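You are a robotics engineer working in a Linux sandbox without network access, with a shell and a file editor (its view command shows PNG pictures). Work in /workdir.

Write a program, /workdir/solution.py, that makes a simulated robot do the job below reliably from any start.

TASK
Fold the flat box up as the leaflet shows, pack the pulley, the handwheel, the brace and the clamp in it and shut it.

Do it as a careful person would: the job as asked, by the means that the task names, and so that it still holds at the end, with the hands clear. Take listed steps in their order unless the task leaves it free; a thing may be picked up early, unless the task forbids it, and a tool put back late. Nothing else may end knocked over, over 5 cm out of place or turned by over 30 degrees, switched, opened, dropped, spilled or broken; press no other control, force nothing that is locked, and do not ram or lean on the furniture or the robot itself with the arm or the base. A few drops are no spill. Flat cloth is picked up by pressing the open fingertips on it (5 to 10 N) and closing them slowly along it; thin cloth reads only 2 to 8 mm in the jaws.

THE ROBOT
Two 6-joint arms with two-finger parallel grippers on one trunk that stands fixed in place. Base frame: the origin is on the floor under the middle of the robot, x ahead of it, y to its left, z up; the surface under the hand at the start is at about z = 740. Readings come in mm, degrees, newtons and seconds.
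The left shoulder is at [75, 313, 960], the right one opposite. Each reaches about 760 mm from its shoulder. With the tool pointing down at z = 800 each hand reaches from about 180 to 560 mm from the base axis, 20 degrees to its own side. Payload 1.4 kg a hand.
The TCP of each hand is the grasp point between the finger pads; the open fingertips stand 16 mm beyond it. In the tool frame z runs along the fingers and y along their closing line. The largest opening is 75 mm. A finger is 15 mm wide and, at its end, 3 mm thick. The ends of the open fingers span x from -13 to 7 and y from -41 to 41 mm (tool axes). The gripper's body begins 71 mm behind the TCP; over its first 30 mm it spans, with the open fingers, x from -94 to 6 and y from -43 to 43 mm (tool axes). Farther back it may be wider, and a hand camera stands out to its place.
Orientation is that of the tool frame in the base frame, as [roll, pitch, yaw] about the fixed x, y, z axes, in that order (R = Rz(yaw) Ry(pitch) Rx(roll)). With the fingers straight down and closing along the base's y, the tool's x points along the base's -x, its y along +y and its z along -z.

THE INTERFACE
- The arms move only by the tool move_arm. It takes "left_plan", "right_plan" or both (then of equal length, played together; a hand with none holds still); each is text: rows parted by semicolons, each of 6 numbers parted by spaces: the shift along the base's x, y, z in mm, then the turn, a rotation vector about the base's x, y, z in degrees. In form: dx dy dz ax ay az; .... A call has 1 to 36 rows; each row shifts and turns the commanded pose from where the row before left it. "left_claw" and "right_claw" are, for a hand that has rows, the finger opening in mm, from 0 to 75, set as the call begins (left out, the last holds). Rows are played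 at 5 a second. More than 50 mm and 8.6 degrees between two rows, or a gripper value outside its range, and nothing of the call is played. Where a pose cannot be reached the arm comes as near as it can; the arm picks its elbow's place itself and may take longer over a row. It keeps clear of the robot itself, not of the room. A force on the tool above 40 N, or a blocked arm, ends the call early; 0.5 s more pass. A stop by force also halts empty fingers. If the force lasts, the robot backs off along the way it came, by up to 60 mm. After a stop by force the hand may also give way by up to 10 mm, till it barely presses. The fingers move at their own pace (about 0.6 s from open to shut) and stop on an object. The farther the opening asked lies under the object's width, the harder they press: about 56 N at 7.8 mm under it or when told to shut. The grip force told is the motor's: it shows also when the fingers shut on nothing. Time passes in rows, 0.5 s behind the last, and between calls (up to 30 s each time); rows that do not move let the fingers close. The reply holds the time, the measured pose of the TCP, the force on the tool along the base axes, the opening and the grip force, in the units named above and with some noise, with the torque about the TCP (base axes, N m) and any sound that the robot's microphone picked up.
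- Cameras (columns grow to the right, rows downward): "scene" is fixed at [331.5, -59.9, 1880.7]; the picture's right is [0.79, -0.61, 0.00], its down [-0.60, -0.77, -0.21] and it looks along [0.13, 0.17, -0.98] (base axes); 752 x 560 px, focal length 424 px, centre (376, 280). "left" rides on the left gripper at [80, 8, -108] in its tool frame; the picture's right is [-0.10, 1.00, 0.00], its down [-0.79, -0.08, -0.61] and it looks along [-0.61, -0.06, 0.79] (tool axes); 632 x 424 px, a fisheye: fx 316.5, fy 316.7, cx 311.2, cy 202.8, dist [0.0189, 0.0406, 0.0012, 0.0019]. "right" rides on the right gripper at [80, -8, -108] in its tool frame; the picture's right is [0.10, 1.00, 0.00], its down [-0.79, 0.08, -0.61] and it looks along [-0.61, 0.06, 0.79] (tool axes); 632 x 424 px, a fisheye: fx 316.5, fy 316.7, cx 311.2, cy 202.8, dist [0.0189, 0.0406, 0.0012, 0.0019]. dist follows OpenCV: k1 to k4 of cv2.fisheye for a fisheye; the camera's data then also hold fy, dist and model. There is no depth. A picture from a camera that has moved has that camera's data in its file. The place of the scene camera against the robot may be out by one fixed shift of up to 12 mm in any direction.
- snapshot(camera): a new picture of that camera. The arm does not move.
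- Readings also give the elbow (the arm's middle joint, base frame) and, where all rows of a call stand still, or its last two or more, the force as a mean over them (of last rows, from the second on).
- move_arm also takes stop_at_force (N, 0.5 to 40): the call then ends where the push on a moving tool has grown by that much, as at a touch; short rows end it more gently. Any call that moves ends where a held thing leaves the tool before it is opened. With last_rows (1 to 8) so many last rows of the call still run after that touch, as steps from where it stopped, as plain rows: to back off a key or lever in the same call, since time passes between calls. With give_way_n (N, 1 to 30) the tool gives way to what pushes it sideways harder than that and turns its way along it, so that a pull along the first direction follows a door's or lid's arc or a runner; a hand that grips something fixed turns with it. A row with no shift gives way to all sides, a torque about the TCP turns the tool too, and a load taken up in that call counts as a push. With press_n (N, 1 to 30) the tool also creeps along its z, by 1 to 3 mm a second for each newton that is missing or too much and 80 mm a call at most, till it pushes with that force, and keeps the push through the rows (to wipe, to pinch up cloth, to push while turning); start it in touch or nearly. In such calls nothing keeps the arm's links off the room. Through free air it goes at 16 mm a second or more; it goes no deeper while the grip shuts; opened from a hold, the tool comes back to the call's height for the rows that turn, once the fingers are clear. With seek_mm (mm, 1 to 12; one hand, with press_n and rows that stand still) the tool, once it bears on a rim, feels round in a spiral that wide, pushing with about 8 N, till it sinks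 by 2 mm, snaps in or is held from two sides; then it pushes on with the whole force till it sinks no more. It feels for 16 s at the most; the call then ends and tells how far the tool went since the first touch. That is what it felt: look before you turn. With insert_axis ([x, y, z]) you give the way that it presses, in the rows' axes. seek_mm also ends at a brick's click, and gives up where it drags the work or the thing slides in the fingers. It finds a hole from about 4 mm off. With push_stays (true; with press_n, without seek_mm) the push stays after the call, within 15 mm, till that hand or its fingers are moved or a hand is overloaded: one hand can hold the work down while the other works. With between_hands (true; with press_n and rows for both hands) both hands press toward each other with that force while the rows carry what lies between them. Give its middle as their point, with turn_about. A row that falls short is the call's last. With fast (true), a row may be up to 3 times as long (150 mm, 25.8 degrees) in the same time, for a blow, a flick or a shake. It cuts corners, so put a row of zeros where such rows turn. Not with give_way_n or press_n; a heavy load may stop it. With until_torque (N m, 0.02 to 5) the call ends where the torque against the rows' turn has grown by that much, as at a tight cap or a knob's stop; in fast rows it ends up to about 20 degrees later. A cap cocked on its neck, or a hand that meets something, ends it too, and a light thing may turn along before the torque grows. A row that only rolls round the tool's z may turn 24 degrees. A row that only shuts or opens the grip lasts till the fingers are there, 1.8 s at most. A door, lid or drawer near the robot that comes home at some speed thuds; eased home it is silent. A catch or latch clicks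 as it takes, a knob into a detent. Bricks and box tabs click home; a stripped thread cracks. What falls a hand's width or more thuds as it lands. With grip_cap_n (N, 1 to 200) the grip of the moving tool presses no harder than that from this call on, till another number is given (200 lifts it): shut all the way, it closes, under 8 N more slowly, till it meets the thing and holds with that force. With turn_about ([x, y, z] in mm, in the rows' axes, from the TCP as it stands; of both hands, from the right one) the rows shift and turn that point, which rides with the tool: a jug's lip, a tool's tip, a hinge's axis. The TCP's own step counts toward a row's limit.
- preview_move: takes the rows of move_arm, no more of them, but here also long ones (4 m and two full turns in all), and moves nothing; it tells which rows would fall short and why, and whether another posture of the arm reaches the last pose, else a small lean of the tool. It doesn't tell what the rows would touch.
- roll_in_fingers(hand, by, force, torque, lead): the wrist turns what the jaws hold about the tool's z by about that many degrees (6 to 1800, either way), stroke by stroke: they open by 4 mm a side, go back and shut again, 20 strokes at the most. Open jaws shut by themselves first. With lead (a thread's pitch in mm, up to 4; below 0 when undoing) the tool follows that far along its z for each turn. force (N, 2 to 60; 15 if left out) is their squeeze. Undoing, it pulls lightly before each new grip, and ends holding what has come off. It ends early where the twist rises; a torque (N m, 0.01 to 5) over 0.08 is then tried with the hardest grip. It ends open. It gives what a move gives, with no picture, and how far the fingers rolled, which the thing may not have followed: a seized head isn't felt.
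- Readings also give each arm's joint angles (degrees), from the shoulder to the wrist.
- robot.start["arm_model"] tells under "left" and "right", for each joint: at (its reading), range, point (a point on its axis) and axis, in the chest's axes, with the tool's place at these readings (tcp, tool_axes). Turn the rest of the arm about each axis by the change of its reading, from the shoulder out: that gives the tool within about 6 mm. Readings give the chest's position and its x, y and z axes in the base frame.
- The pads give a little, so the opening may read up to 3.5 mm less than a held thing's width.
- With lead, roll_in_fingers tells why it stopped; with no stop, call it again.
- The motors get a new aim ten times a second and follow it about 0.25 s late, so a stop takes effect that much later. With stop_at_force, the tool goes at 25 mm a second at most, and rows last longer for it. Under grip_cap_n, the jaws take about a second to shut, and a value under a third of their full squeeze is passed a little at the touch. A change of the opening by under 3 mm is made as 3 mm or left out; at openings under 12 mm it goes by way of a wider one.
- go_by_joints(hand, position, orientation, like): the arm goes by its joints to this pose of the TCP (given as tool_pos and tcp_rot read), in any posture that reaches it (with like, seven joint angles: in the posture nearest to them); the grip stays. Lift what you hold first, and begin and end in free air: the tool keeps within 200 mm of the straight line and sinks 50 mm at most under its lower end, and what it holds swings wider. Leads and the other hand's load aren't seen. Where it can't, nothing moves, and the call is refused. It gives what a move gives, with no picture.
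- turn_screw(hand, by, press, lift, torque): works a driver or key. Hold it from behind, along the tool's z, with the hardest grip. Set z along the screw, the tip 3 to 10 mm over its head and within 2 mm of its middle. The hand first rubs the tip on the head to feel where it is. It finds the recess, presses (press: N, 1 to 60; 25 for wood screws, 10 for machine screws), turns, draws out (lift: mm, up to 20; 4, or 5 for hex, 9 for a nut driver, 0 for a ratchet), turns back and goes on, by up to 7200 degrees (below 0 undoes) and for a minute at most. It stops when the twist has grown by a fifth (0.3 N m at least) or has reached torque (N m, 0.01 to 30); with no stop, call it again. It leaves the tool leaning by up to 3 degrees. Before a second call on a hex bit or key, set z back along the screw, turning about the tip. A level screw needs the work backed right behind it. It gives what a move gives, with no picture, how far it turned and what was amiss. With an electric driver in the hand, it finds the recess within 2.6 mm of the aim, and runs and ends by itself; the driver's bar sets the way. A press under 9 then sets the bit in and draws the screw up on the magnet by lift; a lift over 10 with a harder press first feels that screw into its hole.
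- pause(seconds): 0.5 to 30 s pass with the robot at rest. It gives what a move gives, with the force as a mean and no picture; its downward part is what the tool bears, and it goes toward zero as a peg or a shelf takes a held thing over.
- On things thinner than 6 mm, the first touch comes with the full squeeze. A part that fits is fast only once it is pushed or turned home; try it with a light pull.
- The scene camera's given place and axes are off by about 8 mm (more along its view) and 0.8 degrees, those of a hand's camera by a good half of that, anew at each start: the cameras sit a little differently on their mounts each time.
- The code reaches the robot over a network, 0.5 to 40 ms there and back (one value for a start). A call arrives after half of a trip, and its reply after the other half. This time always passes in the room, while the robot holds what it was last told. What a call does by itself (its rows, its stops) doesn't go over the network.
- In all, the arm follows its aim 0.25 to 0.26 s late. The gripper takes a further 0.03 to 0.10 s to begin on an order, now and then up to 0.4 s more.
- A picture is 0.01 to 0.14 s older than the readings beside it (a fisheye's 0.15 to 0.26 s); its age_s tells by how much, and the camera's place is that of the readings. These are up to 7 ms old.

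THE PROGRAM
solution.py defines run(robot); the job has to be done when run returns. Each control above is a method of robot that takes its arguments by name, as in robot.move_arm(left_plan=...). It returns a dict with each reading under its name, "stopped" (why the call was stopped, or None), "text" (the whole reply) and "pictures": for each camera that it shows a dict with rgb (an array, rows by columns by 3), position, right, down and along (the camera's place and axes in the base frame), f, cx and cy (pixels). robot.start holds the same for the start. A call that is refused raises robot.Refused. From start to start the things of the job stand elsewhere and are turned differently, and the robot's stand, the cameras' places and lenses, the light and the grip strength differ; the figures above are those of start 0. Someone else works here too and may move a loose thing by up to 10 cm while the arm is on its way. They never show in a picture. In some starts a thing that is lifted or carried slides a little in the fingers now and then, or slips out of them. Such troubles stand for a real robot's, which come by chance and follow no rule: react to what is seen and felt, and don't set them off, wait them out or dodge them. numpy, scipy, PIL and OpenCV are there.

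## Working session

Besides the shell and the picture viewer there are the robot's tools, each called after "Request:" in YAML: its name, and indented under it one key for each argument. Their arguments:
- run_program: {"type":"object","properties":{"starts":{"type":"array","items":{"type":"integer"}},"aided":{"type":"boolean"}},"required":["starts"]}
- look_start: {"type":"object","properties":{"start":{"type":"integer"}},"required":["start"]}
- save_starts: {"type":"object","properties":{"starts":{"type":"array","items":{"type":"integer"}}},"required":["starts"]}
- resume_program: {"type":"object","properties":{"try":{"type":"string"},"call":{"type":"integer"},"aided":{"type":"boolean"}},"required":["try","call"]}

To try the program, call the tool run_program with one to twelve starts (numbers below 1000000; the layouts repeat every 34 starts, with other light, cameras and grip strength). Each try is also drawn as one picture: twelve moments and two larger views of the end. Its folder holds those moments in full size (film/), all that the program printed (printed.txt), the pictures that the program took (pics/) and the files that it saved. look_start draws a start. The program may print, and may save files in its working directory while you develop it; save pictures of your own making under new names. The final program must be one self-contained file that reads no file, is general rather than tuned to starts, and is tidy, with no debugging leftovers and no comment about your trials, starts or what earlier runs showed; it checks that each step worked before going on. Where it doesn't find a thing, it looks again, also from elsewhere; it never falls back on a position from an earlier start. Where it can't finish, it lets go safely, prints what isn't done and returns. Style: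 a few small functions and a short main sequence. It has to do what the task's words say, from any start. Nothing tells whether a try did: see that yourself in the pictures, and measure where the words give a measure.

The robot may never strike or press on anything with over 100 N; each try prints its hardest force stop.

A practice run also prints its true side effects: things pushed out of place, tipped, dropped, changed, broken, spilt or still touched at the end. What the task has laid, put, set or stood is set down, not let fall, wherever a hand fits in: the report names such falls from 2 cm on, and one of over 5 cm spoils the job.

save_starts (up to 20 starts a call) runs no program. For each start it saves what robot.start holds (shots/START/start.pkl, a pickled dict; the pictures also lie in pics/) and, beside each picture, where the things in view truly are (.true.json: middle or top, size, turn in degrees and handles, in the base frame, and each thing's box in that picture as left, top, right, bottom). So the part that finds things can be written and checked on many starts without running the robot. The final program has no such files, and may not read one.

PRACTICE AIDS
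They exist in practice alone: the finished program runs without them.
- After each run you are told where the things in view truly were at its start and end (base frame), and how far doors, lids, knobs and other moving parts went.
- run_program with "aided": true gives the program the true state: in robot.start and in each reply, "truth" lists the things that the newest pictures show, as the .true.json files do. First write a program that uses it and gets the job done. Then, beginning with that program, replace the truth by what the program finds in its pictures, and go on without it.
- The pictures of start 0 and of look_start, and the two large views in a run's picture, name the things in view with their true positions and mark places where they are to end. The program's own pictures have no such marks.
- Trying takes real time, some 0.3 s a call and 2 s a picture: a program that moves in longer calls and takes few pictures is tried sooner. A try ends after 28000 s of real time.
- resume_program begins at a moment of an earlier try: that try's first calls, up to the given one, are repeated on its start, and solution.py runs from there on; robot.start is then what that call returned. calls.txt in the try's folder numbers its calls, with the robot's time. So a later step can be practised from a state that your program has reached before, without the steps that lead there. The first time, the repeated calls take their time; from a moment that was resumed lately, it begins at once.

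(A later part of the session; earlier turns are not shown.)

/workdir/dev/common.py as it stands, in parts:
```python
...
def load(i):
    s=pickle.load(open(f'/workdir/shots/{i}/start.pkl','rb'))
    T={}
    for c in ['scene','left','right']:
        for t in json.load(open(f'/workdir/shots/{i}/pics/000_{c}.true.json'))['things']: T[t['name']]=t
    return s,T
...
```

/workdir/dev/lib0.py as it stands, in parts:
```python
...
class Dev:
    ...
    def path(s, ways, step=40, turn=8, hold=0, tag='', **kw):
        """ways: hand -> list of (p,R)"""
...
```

```bash
cd /workdir; ls; ls dev runs; cat dev/lib0.py; cat dev/lib1.py
```

```text
dev
log.txt
pics
runs
shots
solution.py
start0
view
dev:
V.pkl
V2.pkl
armfit.py
armfit2.py
bundle.py
common.py
e1.py
e2.py
e3.py
fit0.py
grid.py
kin.py
last.sh
lib0.py
lib1.py
montage.py
t.py
top.py

runs:
003_start5
004_start5
005_start5
006_start5
007_start5
007_start6
008_start5
009_start5
010_start5
011_start5
012_start5
import numpy as np, cv2, pickle, time
_LOG = open('log.txt', 'w') if __name__ != '__main__' else None
def say(*a): print(*a, file=_LOG, flush=True)
from scipy.spatial.transform import Rotation as Rot
np.set_printoptions(precision=1, suppress=True, linewidth=200)
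HANDS = ('left', 'right')
def rot(axis, deg):
    a = np.asarray(axis, float); return Rot.from_rotvec(a / np.linalg.norm(a) * np.radians(deg)).as_matrix()
def rpy(v): return Rot.from_euler('xyz', v, degrees=True).as_matrix()
def rvec(R): return np.degrees(Rot.from_matrix(R).as_rotvec())
X, Y, Z = np.eye(3)
DOWN = np.diag([-1., 1., -1.])
def tool(yaw=0, tilt=0, roll=0):
    return rot(Z, yaw) @ rot(Y, -tilt) @ DOWN @ rot(Z, roll)
class Dev:
    def __init__(s, robot):
        s.r = robot; s.last = robot.start; s.n = 0; s.log = []
        s.cmd = {h: s.pose(h) for h in HANDS}
    def pose(s, h): return np.array(s.last[h + '_tool_pos'], float), rpy(s.last[h + '_tcp_rot'])
    def note(s, rep, tag=''):
        s.last = {**s.last, **rep}; s.n += 1; s.log.append((tag, rep))
    def show(s, h, tag=''):
        p, R = s.pose(h); c, C = s.cmd[h]
        say(s.n, tag, h[0], 'p', p, 'e', p - c, rvec(R @ C.T), 'F', s.last[h + '_contact_force'], 'w', s.last[h + '_gripper_width'], s.last['stopped'] or '', [l for l in s.last['text'].split('\n') if 'reach' in l or 'sound' in l or 'heard' in l] or '', angles(s) if 'truth' in s.last else '')
    def path(s, ways, step=40, turn=8, hold=0, tag='', **kw):
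        """ways: hand -> list of (p,R)"""
        K = max(len(w) for w in ways.values())
        rows = {h: [] for h in ways}
        for k in range(K):
            seg = {}
            for h, w in ways.items():
                p, R = w[min(k, len(w) - 1)]; p0, R0 = s.cmd[h]
                p = p0 if p is None else np.asarray(p, float); R = R0 if R is None else R
                seg[h] = np.r_[p - p0, rvec(R @ R0.T)]; s.cmd[h] = (p, R)
            n = max(1, *[int(np.ceil(max(np.linalg.norm(d[:3]) / step, np.linalg.norm(d[3:]) / turn) - 1e-6)) for d in seg.values()])
            for h in ways: rows[h] += [seg[h] / n] * n
        for h in ways: rows[h] += [np.zeros(6)] * hold
        N = len(rows[h])
        for i in range(0, N, 36):
            a = {h + '_plan': '; '.join(' '.join('%.3f' % v for v in r) for r in rows[h][i:i + 36]) for h in ways}
            rep = s.r.move_arm(**a, **kw); s.note(rep, tag)
            if rep['stopped']:
                for h in ways: s.show(h, tag + ' STOP')
                for h in ways: s.cmd[h] = s.pose(h)
                return rep
        for h in ways: s.show(h, tag)
        return rep
    def go(s, h, p=None, R=None, claw=None, **kw):
        if claw is not None: kw[h + '_claw'] = claw
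        return s.path({h: [(p, R)]}, **kw)
    def by(s, h, d, **kw): return s.go(h, s.cmd[h][0] + np.asarray(d, float), **kw)
    def snap(s, cam, tag=''):
        rep = s.r.snapshot(camera=cam); s.note(rep, 'snap ' + cam + ' ' + tag); return rep
    def save(s): pickle.dump(s.log, open('log.pkl', 'wb'))
def ik(h, p, R):
    """joint angles (6) and smallest margin to limits"""
    m = 1 if h == 'left' else -1
    W = np.asarray(p, float) - R @ [44, 0, 166.3] - [60, 300 * m, 960]
    a = np.arctan2(W[1], W[0]); L = rot(Z, -np.degrees(a)) @ R
    z = L[:, 2]; s5 = np.arcsin(np.clip(z[1], -1, 1)); t = np.arctan2(z[0], -z[2])
    r = np.hypot(W[0], W[1]) - 20 - 74 * np.sin(t); zz = W[2] + 74 * np.cos(t)
    l1, l2 = 264., np.hypot(245, 60); D = np.hypot(r, zz)
    c = (D * D - l1 * l1 - l2 * l2) / (2 * l1 * l2)
    e = np.arccos(np.clip(c, -1, 1))
    q2 = np.arctan2(r, zz) - np.arctan2(l2 * np.sin(e), l1 + l2 * np.cos(e))
    q3 = e + np.arctan2(60, 245); q4 = np.pi - t - q2 - q3
    B = (rot(Y, -np.degrees(t)) @ rot(X, np.degrees(s5)) @ DOWN).T @ L
    q6 = np.arctan2(B[1, 0], B[0, 0])
    q = np.degrees([-m * a, q2, q3, q4, np.pi / 2 + m * s5, -m * q6])
    lo = np.array([-148, -88, 16, -88, 2, -118]); hi = np.array([173, 118, 175, 88, 178, 118])
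    return q, min(np.min(q - lo), np.min(hi - q), (l1 + l2 - D) * (1 if c > 1 else 10))
def things(d): return {t['name']: t for t in d.last['truth']}
def angles(d): return {n[9:]: t['now'] for n, t in things(d).items() if 'now' in t and abs(t['now']) > 0.5}
class Box:
    def __init__(s, d):
        b = things(d)['flat box']; s.c = np.array([*b['centre'][:2], 740.]); s.yaw = b['yaw']; s.R = rot(Z, s.yaw)
    def __call__(s, x, y, z): return s.c + s.R @ [x, y, z]
def tip(p, R, y=0): return np.asarray(p, float) - R @ [0, y, 16]
CAL = {'left': (np.array([0, .4, 1.2, -1.9, .7, 2.3]), np.array([-1.8, -3.1, -.1, .4, -1.1, .4, -1.2, -.3])),
       'right': (np.array([.3, -.1, .2, -2.7, .4, 2.4]), np.array([-7.3, -2.7, -5.1, -.2, -.4, -.7, -3.5, -.2]))}
KJ = np.array([400, 400, 400, 18, 18, 18.])
def fk(h, q, e=np.zeros(8)):
    m = 1 if h == 'left' else -1
    R = Rot.from_rotvec(np.radians([e[3], e[4], 0])).as_matrix() @ rot(Z, -m * q[0]); p = np.array([60, 300. * m, 919]) + e[:3] + R @ [20, 0, 41]
    R = R @ rot(Y, q[1]); p = p + R @ [0, 0, 264 + e[5]]
    R = R @ rot(Y, q[2] - 90); p = p + R @ [245 + e[6], 0, 60]
    R = R @ rot(Y, q[3] - 90); p = p + R @ [0, 0, -74 - e[7]]
    R = R @ rot(X, m * (q[4] - 90)) @ rot(Z, m * q[5]) @ DOWN
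    return p + R @ [44, 0, 166.3], R
def true_of(h, p, R): return fk(h, ik(h, p, R)[0] + CAL[h][0], CAL[h][1])
def jac(h, q, pt=(0, 0, 16)):
    f = lambda q: (lambda p, R: p + R @ pt)(*fk(h, q))
    return np.array([(f(q + 0.01 * e) - f(q)) / np.radians(0.01) / 1e3 for e in np.eye(6)]).T
def cmd_of(h, p, R, F=(0, 0, 0)):
    c, C = np.array(p, float), R
    for _ in range(3):
        t, T = true_of(h, c, C); c, C = c + p - t, R @ T.T @ C
    q = ik(h, c, C)[0]
    return fk(h, q + np.degrees(jac(h, q).T @ np.asarray(F, float) / KJ))
def at(h, pt, R, F=(0, 0, 0), y=0): return cmd_of(h, tip(pt, R, y), R, F)
def where(d, B, h):
    p, R = true_of(h, *d.pose(h)); return B.R.T @ (p + R @ [0, 0, 16] - B.c)
```

```bash
cd /workdir; cat dev/e2.py; cat dev/common.py; cat dev/last.sh; cat dev/grid.py; cat runs/012_start5/calls.txt | tail -30
```

```text
def run(robot):
    d = Dev(robot); d.n = 6; d.last = {**d.last}
    d.cmd['left'] = d.pose('left'); d.cmd['right'] = d.pose('right')
    d.snap('scene'); B = Box(d); B.yaw = 173.7; B.R = rot(Z, B.yaw)
    def g(P, F=(0, 0, 0), **k):
        d.go('right', *at('right', P, R, F, y=s), **k); p, Q = true_of('right', *d.pose('right')); say('    tip', B.R.T @ (p + Q @ [0, s, 16] - B.c))
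    u = B.R[:, 1]
    R0 = R = rot(B.R[:, 0], -10) @ rot(Z, B.yaw - 180) @ tool(0, 0)
    s = np.sign(R[:, 1] @ u) * 37.5
    d.go('right', [400, -400, 900], R, claw=75)
    g(B(0, 336, 50)); g(B(0, 336, 8)); g(B(0, 336, -2), -4 * Z, step=3, hold=2)
    g(B(0, 328, -2), -5 * u - 4 * Z, step=3, hold=2)
    for a in (0, 2, 5, 10, 15, 20, 25, 30, 35):
        Q = rot(B.R[:, 0], a); R = rot(B.R[:, 0], a * .6) @ R0
        g(B(0, 100, 0) + Q @ u * 228 - 2 * Z, -7 * Q @ u, step=10, hold=1)
    d.snap('right')
    g(B(0, 100, 0) + Q @ u * 260, step=20, hold=2)
    d.snap('scene')
    rep = robot.pause(seconds=10); d.note(rep); say(angles(d))
    d.save()
import pickle, json, numpy as np, cv2
def load(i):
    s=pickle.load(open(f'/workdir/shots/{i}/start.pkl','rb'))
    T={}
    for c in ['scene','left','right']:
        for t in json.load(open(f'/workdir/shots/{i}/pics/000_{c}.true.json'))['things']: T[t['name']]=t
    return s,T
def project(cam,P):
    P=np.asarray(P,float)
    d=P-np.asarray(cam['position'],float)
    x=d@np.asarray(cam['right']);y=d@np.asarray(cam['down']);z=d@np.asarray(cam['along'])
    if 'dist' in cam:
        r=np.hypot(x,y)+1e-9; th=np.arctan2(r,z); k=cam['dist']; t2=th*th
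        td=th*(1+t2*(k[0]+t2*(k[1]+t2*(k[2]+t2*k[3]))))
        return np.stack([cam['cx']+cam['f']*td*x/r,cam['cy']+cam['fy']*td*y/r],-1)
    return np.stack([cam['cx']+cam['f']*x/z,cam['cy']+cam['f']*y/z],-1)
def topview(cam,x0=100,x1=850,y0=-750,y1=500,z=742,s=1.0):
    xs=np.arange(x1,x0,-1/s); ys=np.arange(y1,y0,-1/s)
    X,Y=np.meshgrid(xs,ys,indexing='ij')
    uv=project(cam,np.stack([X,Y,np.full_like(X,z)],-1)).astype(np.float32)
    return cv2.remap(cam['rgb'],uv[...,0],uv[...,1],cv2.INTER_CUBIC)
def loadpic(f):
    c=json.load(open(f[:-4]+'.json')); c['rgb']=cv2.imread(f)[:,:,::-1].copy()
    for k in ('position','right','down','along'): c[k]=np.array(c[k],float)
    return c
def boxview(cam,c,yaw,x0=-170,x1=170,y0=-210,y1=350,s=3,z=743):
    xs=np.arange(x0,x1,1/s); ys=np.arange(y0,y1,1/s)
    Yb,Xb=np.meshgrid(ys,xs)
    a=np.radians(yaw)
    P=np.stack([c[0]+Xb*np.cos(a)-Yb*np.sin(a),c[1]+Xb*np.sin(a)+Yb*np.cos(a),np.full_like(Xb,z)],-1)
    uv=project(cam,P).astype(np.float32)
    return cv2.remap(cam['rgb'],uv[...,0],uv[...,1],cv2.INTER_CUBIC)[:,:,::-1].copy()
r=$(ls -d /workdir/runs/* | tail -1); cut -c1-${3:-200} $r/log.txt | tail -n ${1:-40}; [ "${2:-0}" != 0 ] && python3 /workdir/dev/grid.py 3 0.8 $(ls $r/pics/*.png | tail -$2); true
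import sys, cv2, numpy as np, glob
# usage: grid.py cols scale files...
cols=int(sys.argv[1]); sc=float(sys.argv[2]); fs=sys.argv[3:]
ims=[]
for f in fs:
    im=cv2.imread(f); im=cv2.resize(im,None,fx=sc,fy=sc,interpolation=cv2.INTER_AREA if sc<1 else cv2.INTER_CUBIC)
    cv2.putText(im,f.split('/')[-1][:-4],(5,18),0,0.6,(0,255,255),2); ims.append(im)
h=max(i.shape[0] for i in ims); w=max(i.shape[1] for i in ims)
ims=[cv2.copyMakeBorder(i,0,h-i.shape[0],0,w-i.shape[1],0) for i in ims]
while len(ims)%cols: ims.append(np.zeros_like(ims[0]))
cv2.imwrite('/workdir/view/g.jpg',np.vstack([np.hstack(ims[k:k+cols]) for k in range(0,len(ims),cols)]),[1,90])
1 3.0 s move_arm
2 3.0 s snapshot
3 6.1 s move_arm
4 7.3 s move_arm
5 8.4 s move_arm
6 11.3 s move_arm
7 11.3 s snapshot
8 12.8 s move_arm
9 14.2 s move_arm
10 15.1 s move_arm
11 17.0 s move_arm
12 19.3 s move_arm
13 20.2 s move_arm
14 21.1 s move_arm
15 22.3 s move_arm
16 23.4 s move_arm
17 24.5 s move_arm
18 25.6 s move_arm
19 26.8 s move_arm
20 27.9 s move_arm
21 29.0 s move_arm
22 29.0 s snapshot
23 30.5 s move_arm
24 30.5 s snapshot
25 41.0 s pause
```

View /workdir/start0/pics/000_scene.png

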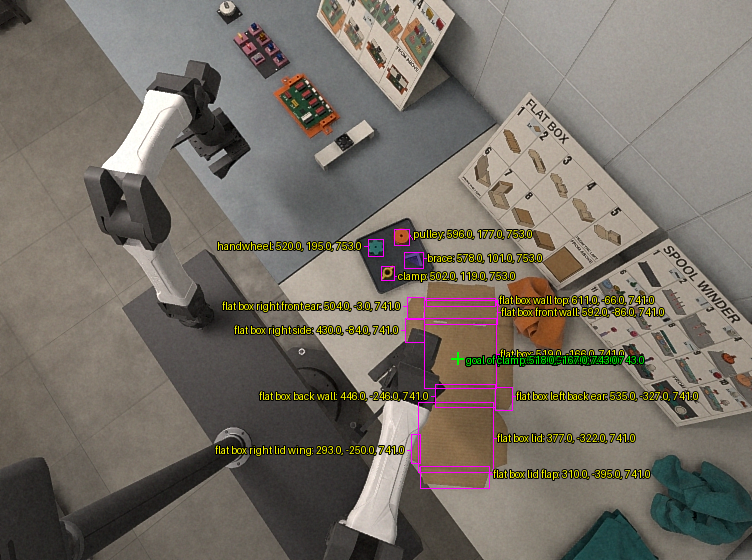

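```bash
cd /workdir; ls view; ls runs/012_start5 runs/012_start5/film runs/012_start5/pics; cat dev/fit0.py; python3 -c "
import json
for t in json.load(open('shots/5/pics/000_scene.true.json'))['things']: print(t)
"
```

```text
a.jpg
a.png
g.jpg
m0.jpg
m1.jpg
m2.jpg
m3.jpg
m4.jpg
m5.jpg
t0.jpg
t1.jpg
runs/012_start5:
calls.txt
film
film.png
log.pkl
log.txt
pics
printed.txt
solution.py

runs/012_start5/film:
00_8s.png
01_11s.png
02_11s.png
03_17s.png
04_22s.png
05_22s.png
06_28s.png
07_28s.png
08_31s.png
09_41s.png
10_41s.png
11_41s.png

runs/012_start5/pics:
010_scene.json
010_scene.png
028_right.json
028_right.png
030_scene.json
030_scene.png
import sys, glob; sys.path.insert(0,'/workdir/dev')
from common import *
from scipy.spatial.transform import Rotation as Rot
from scipy.optimize import least_squares
from scipy.ndimage import map_coordinates
np.set_printoptions(precision=1, suppress=True, linewidth=200)
HALF=np.array([(0,-186),(37,-186),(38,-189),(68,-189),(69,-186),(91,-186),(94,-139),(94,-132.5),(97,-132.5),(97,-81),(100,-81),(100,-139.5),(133,-139.5),(143,-120),(143,-81),(145,-81),(145,81),(143,81),(143,118),(133,136),(100,136),(100,81),(97,81),(97,132),(93.5,132),(93.5,139),(103,141),(113,148),(122,163),(131.5,184),(131.5,270),(93.5,284),(93.5,290),(87,290),(75,329),(0,329)],float)
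SLOT=np.array([(35,-80),(35,-74),(72,-74),(72,-80)],float)
def segs(H,S):
    s=[(H[i],H[i+1]) for i in range(len(H)-1)]+[(S[i],S[(i+1)%4]) for i in range(4)]
    s=np.array(s); m=s[:,::-1]*[-1,1]
    return np.concatenate([s,m])
def samples(H,S,gap=5):
    sg=segs(H,S); idx=[];tt=[]
    for i,(a,b) in enumerate(sg):
        L=np.linalg.norm(b-a)
        if L<2.5: continue
        n=max(1,int(L/gap)); idx+=[i]*n; tt+=list((np.arange(n)+.5)/n)
    return np.array(idx),np.array(tt)
def pts(H,S,idx,tt,z=3):
    sg=segs(H,S)[idx]; d=sg[:,1]-sg[:,0]; P=sg[:,0]+d*tt[:,None]; d/=np.linalg.norm(d,axis=1)[:,None]
    return np.c_[P,np.full(len(P),z)],np.c_[d,np.zeros(len(P))]
def camT(cam,c,yaw):
    Rb=Rot.from_euler('z',yaw,degrees=True).as_matrix()
    A=np.array([cam['right'],cam['down'],cam['along']]); A=Rot.from_matrix(A).as_matrix()
    return Rb.T@(cam['position']-np.array([c[0],c[1],740])),A@Rb
def proj(cam,p,A,P): return project({**cam,'position':p,'right':A[0],'down':A[1],'along':A[2]},P)
def upd(p,A,x): return p+x[:3],A@Rot.from_rotvec(np.radians(x[3:6])).as_matrix().T
def feat(cam):
    f=cam['rgb'].astype(np.float32); return cv2.GaussianBlur(f[...,0]-f[...,2],(0,0),0.7), cv2.GaussianBlur(f.sum(2)/3,(0,0),0.7)
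def match(cam,F,p,A,P,D,r):
    uv=proj(cam,p,A,P); out=np.c_[D[:,1],-D[:,0],D[:,2]]
    t=proj(cam,p,A,P+D*.5)-uv; t/=np.linalg.norm(t,axis=1)[:,None]; n=np.c_[t[:,1],-t[:,0]]
    n*=np.sign(((proj(cam,p,A,P+out*.5)-uv)*n).sum(1))[:,None]
    s=np.arange(-r-2,r+2.01,.5); q=uv[:,None]+n[:,None]*s[None,:,None]
    v=map_coordinates(F[0],[q[...,1]-OFF,q[...,0]-OFF],order=1,cval=np.nan)
    g=np.nan_to_num(v[:,:-4]-v[:,4:]); k=np.clip((g*(1-.3*(s[2:-2]/(r+1))**2)).argmax(1),1,g.shape[1]-2); i=np.arange(len(k))
    a,b,c=g[i,k-1],g[i,k],g[i,k+1]; o=s[2:-2][k]+.5*np.clip(.5*(a-c)/np.minimum(a-2*b+c,-1e-6),-1,1)
    e=uv+n*o[:,None]; w=e+n*7
    lum=map_coordinates(F[1],[w[:,1],w[:,0]],order=1,cval=0)
    ok=(b>12)&(((P-p)@A[2])>20)&(lum>75)&np.isfinite(v[:,len(s)//2])
    return e,n,ok
OFF=0.5
def fit(cam,p,A,H=HALF,S=SLOT,radii=(30,20,12,8,4,3,2)):
    F=feat(cam); idx,tt=samples(H,S); P,D=pts(H,S,idx,tt); p0,A0=p,A; x=np.zeros(6)
    for r in radii:
        e,n,ok=match(cam,F,p,A,P,D,r)
        f=lambda x: np.r_[((proj(cam,*upd(p0,A0,x),P[ok])-e[ok])*n[ok]).sum(1),x*[.02,.02,.02,.1,.1,.1]*r/4]
        x=least_squares(f,x,loss='cauchy',f_scale=max(.5,r/5)).x; p,A=upd(p0,A0,x)
    res=f(x)[:-6]
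    return p,A,x,(idx[ok],tt[ok],e[ok],n[ok]),res
if __name__=='__main__':
    V=[]
    for run,c,yaw in (('007_start5',(483,-30),173.7),('007_start6',(456,-202),162)):
        for f in sorted(glob.glob(f'runs/{run}/pics/*.png'))[3:]:
            cam=loadpic(f); p,A=camT(cam,c,yaw); p,A,x,m,res=fit(cam,p,A)
            good=(np.abs(res)<1.5)
            print(f[-22:],x,len(res),good.mean().round(2),np.median(np.abs(res)).round(2))
            if good.mean()>.6 and len(res)>60: V.append((f,p,A))
    pickle.dump(V,open('dev/V.pkl','wb'))
{'name': 'flat box', 'centre': [483.0, -30.0, 741.0], 'size': [193.0, 168.0, 3.0], 'yaw': 174.0, 'tilt': 0, 'foot_top_z': [740.0, 743.0], 'box': [359, 291, 469, 388]}
{'name': 'pulley', 'centre': [395.0, 237.0, 753.0], 'size': [42.0, 42.0, 18.0], 'yaw': 27.0, 'tilt': 0, 'foot_top_z': [744.0, 762.0], 'box': [323, 228, 343, 248]}
{'name': 'flat box inside', 'top': [483.0, -31.0, 743.0], 'size': [166.0, 131.0], 'yaw': 174.0}
{'name': 'handwheel', 'centre': [465.0, 272.0, 753.0], 'size': [44.0, 40.0, 18.0], 'yaw': 37.0, 'tilt': 0, 'foot_top_z': [744.0, 762.0], 'box': [348, 205, 368, 225]}
{'name': 'brace', 'centre': [360.0, 306.0, 753.0], 'size': [40.0, 40.0, 18.0], 'yaw': 19.0, 'tilt': 0, 'foot_top_z': [744.0, 762.0], 'box': [296, 211, 321, 229]}
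{'name': 'clamp', 'centre': [429.0, 342.0, 753.0], 'size': [46.0, 26.0, 18.0], 'yaw': 52.0, 'tilt': 0, 'foot_top_z': [744.0, 762.0], 'box': [327, 183, 339, 204]}
{'name': 'order tray', 'centre': [412.0, 289.0, 745.0], 'size': [170.0, 170.0, 11.0], 'yaw': 27.0, 'tilt': 0, 'foot_top_z': [740.0, 751.0], 'box': [282, 179, 385, 260]}
{'name': 'flat box right side', 'centre': [363.0, -16.0, 741.0], 'moves': 'turns', 'axis': [0.11, 0.99, 0.0], 'pivot': [387.0, -19.0, 741.0], 'now': 0.0, 'shut_open': [90.0, 0.0], 'box': [346, 312, 377, 393]}
{'name': 'flat box right back ear', 'centre': [351.0, -123.0, 741.0], 'handles': [[353.0, -144.0, 741.0]], 'moves': 'turns', 'axis': [-0.99, 0.11, 0.0], 'pivot': [353.0, -96.0, 741.0], 'now': 0.0, 'shut_open': [90.0, 0.0], 'box': [355, 387, 382, 418]}
{'name': 'flat box right front ear', 'centre': [375.0, 93.0, 741.0], 'handles': [[382.0, 115.0, 741.0]], 'moves': 'turns', 'axis': [0.99, -0.11, 0.0], 'pivot': [371.0, 64.0, 741.0], 'now': -0.0, 'shut_open': [90.0, 0.0], 'box': [344, 286, 358, 314]}
{'name': 'flat box right lid wing', 'centre': [349.0, -230.0, 741.0], 'handles': [[334.0, -240.0, 741.0]], 'moves': 'turns', 'axis': [0.11, 0.99, 0.0], 'pivot': [368.0, -229.0, 741.0], 'now': 0.0, 'shut_open': [90.0, 0.0], 'box': [371, 415, 403, 492]}
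{'name': 'flat box inner wall', 'centre': [501.0, 132.0, 741.0], 'handles': [[503.0, 147.0, 741.0]], 'moves': 'turns', 'axis': [0.99, -0.11, 0.0], 'pivot': [498.0, 108.0, 741.0], 'now': 0.0, 'shut_open': [90.0, 0.0], 'box': [352, 249, 439, 286]}
{'name': 'flat box back wall', 'centre': [471.0, -137.0, 741.0], 'moves': 'turns', 'axis': [-0.99, 0.11, 0.0], 'pivot': [474.0, -113.0, 741.0], 'now': -0.0, 'shut_open': [90.0, 0.0], 'box': [377, 367, 475, 413]}
{'name': 'flat box wall top', 'centre': [498.0, 105.0, 741.0], 'moves': 'turns', 'axis': [0.99, -0.11, 0.0], 'pivot': [498.0, 102.0, 741.0], 'now': -0.0, 'shut_open': [90.0, 0.0], 'box': [355, 268, 439, 289]}
{'name': 'flat box front wall', 'centre': [495.0, 78.0, 741.0], 'moves': 'turns', 'axis': [0.99, -0.11, 0.0], 'pivot': [492.0, 54.0, 741.0], 'now': -0.0, 'shut_open': [90.0, 0.0], 'box': [354, 270, 447, 310]}
{'name': 'flat box lid', 'centre': [459.0, -240.0, 741.0], 'moves': 'turns', 'axis': [-0.99, 0.11, 0.0], 'pivot': [468.0, -161.0, 741.0], 'now': 0.0, 'shut_open': [90.0, 0.0], 'box': [385, 391, 497, 496]}
```

```bash
cd /workdir; cat dev/top.py dev/montage.py | head -60; python3 - <<'E'
import sys; sys.path.insert(0,'dev')
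from common import *
for i in range(34):
    s,T=load(i); b=T.get('flat box'); t=T.get('order tray')
    others=[(n,[int(v) for v in T[n].get('centre',T[n].get('top'))[:2]]) for n in T if not n.startswith('flat box') and n not in('order tray','pulley','handwheel','brace','clamp')]
    print(i,b and (b['centre'][:2],b['yaw']),t and (t['centre'][:2],t['yaw']),others[:3])
E
```

```text
import sys; sys.path.insert(0,'dev')
from common import *
ims=[]
for i in range(34):
    s,T=load(i)
    im=topview(s['pictures']['scene'],x0=0,s=0.4)[:,:,::-1].copy()
    cv2.putText(im,str(i),(10,30),0,1,(0,255,255),2)
    for y in (300,-300): cv2.circle(im,(int((500-y)*.4),int((850-60)*.4)),6,(0,0,255),-1)
    ims.append(im)
while len(ims)%4: ims.append(np.zeros_like(ims[0]))
rows=[np.hstack(ims[k:k+4]) for k in range(0,len(ims),4)]
cv2.imwrite('view/t0.jpg',np.vstack(rows[:5])); cv2.imwrite('view/t1.jpg',np.vstack(rows[5:]))
import pickle, numpy as np, cv2, json
ims=[]
for i in range(34):
    s=pickle.load(open(f'shots/{i}/start.pkl','rb'))
    im=s['pictures']['scene']['rgb'][:,:,::-1].copy()
    cv2.putText(im,str(i),(10,40),0,1.3,(0,255,255),3)
    ims.append(im)
    T={}
    for c in ['scene','left','right']:
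        for t in json.load(open(f'shots/{i}/pics/000_{c}.true.json'))['things']: T[t['name']]=t
    b=T['flat box']; ins=T.get('flat box inside',{'size':None})
    lid=np.array(T['flat box back wall']['centre'])-b['centre'] if 'flat box back wall' in T else [0,0]
    print(i,b['centre'],b['size'],b['yaw'],ins['size'],'lid dir',round(np.degrees(np.arctan2(lid[1],lid[0]))),[ (n,t['centre'][:2]) for n,t in T.items() if not n.startswith('flat')], s['left_tool_pos'],s['right_tool_pos'],s['chest position'][2])
for k in range(0,34,6):
    g=ims[k:k+6]
    g=[cv2.resize(x,(752,560)) for x in g]
    while len(g)<6: g.append(np.zeros_like(g[0]))
    cv2.imwrite(f'view/m{k//6}.jpg',np.vstack([np.hstack(g[:3]),np.hstack(g[3:])]))
0 ([519.0, -166.0], 138.0) None []
1 ([436.0, -255.0], -149.0) ([439.0, 56.0], -110.0) []
2 ([381.0, -256.0], -140.0) ([335.0, 186.0], 180.0) []
3 ([305.0, -141.0], 159.0) ([324.0, 233.0], 163.0) []
4 ([480.0, -304.0], -19.0) ([341.0, 167.0], -88.0) []
5 ([483.0, -30.0], 174.0) ([412.0, 289.0], 27.0) []
6 ([456.0, -202.0], 162.0) ([472.0, 165.0], 44.0) []
7 ([379.0, -200.0], 155.0) ([423.0, 202.0], -126.0) []
8 ([408.0, -309.0], -145.0) None [('fan carrier', [536, 439])]
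9 ([413.0, -262.0], -170.0) None [('fan carrier', [536, 439])]
10 ([324.0, -263.0], -167.0) ([431.0, 124.0], -50.0) []
11 ([421.0, -280.0], -126.0) ([512.0, 178.0], 125.0) [('fan carrier', [636, 489])]
12 ([458.0, -187.0], -172.0) None [('fan carrier', [536, 589])]
13 ([467.0, -256.0], -36.0) None []
14 ([355.0, -257.0], -130.0) None [('fan carrier', [536, 489])]
15 ([469.0, -153.0], 161.0) None []
16 ([467.0, -121.0], 154.0) ([445.0, 225.0], 172.0) []
17 ([327.0, -168.0], -179.0) ([368.0, 138.0], -12.0) []
18 ([517.0, -354.0], -161.0) ([401.0, 12.0], -113.0) []
19 ([372.0, -102.0], -135.0) None []
20 ([472.0, -234.0], -158.0) ([540.0, 163.0], -114.0) []
21 ([365.0, -169.0], -159.0) ([369.0, 135.0], -152.0) []
22 ([325.0, -260.0], 166.0) ([318.0, 85.0], -176.0) []
23 ([378.0, -113.0], -142.0) ([380.0, 246.0], 13.0) []
24 ([478.0, -169.0], 160.0) None []
25 ([354.0, -128.0], -143.0) None []
26 ([503.0, -153.0], -136.0) None []
27 ([369.0, -207.0], 162.0) None []
28 ([358.0, -179.0], 148.0) ([460.0, 180.0], 134.0) []
29 ([499.0, -370.0], -5.0) None [('fan carrier', [586, 439])]
30 ([486.0, -251.0], -177.0) ([495.0, 173.0], 40.0) []
31 ([379.0, -100.0], 162.0) ([373.0, 227.0], -9.0) []
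32 ([429.0, -92.0], -71.0) ([420.0, 193.0], 51.0) []
33 ([465.0, -278.0], -173.0) ([293.0, 135.0], -167.0) []
```

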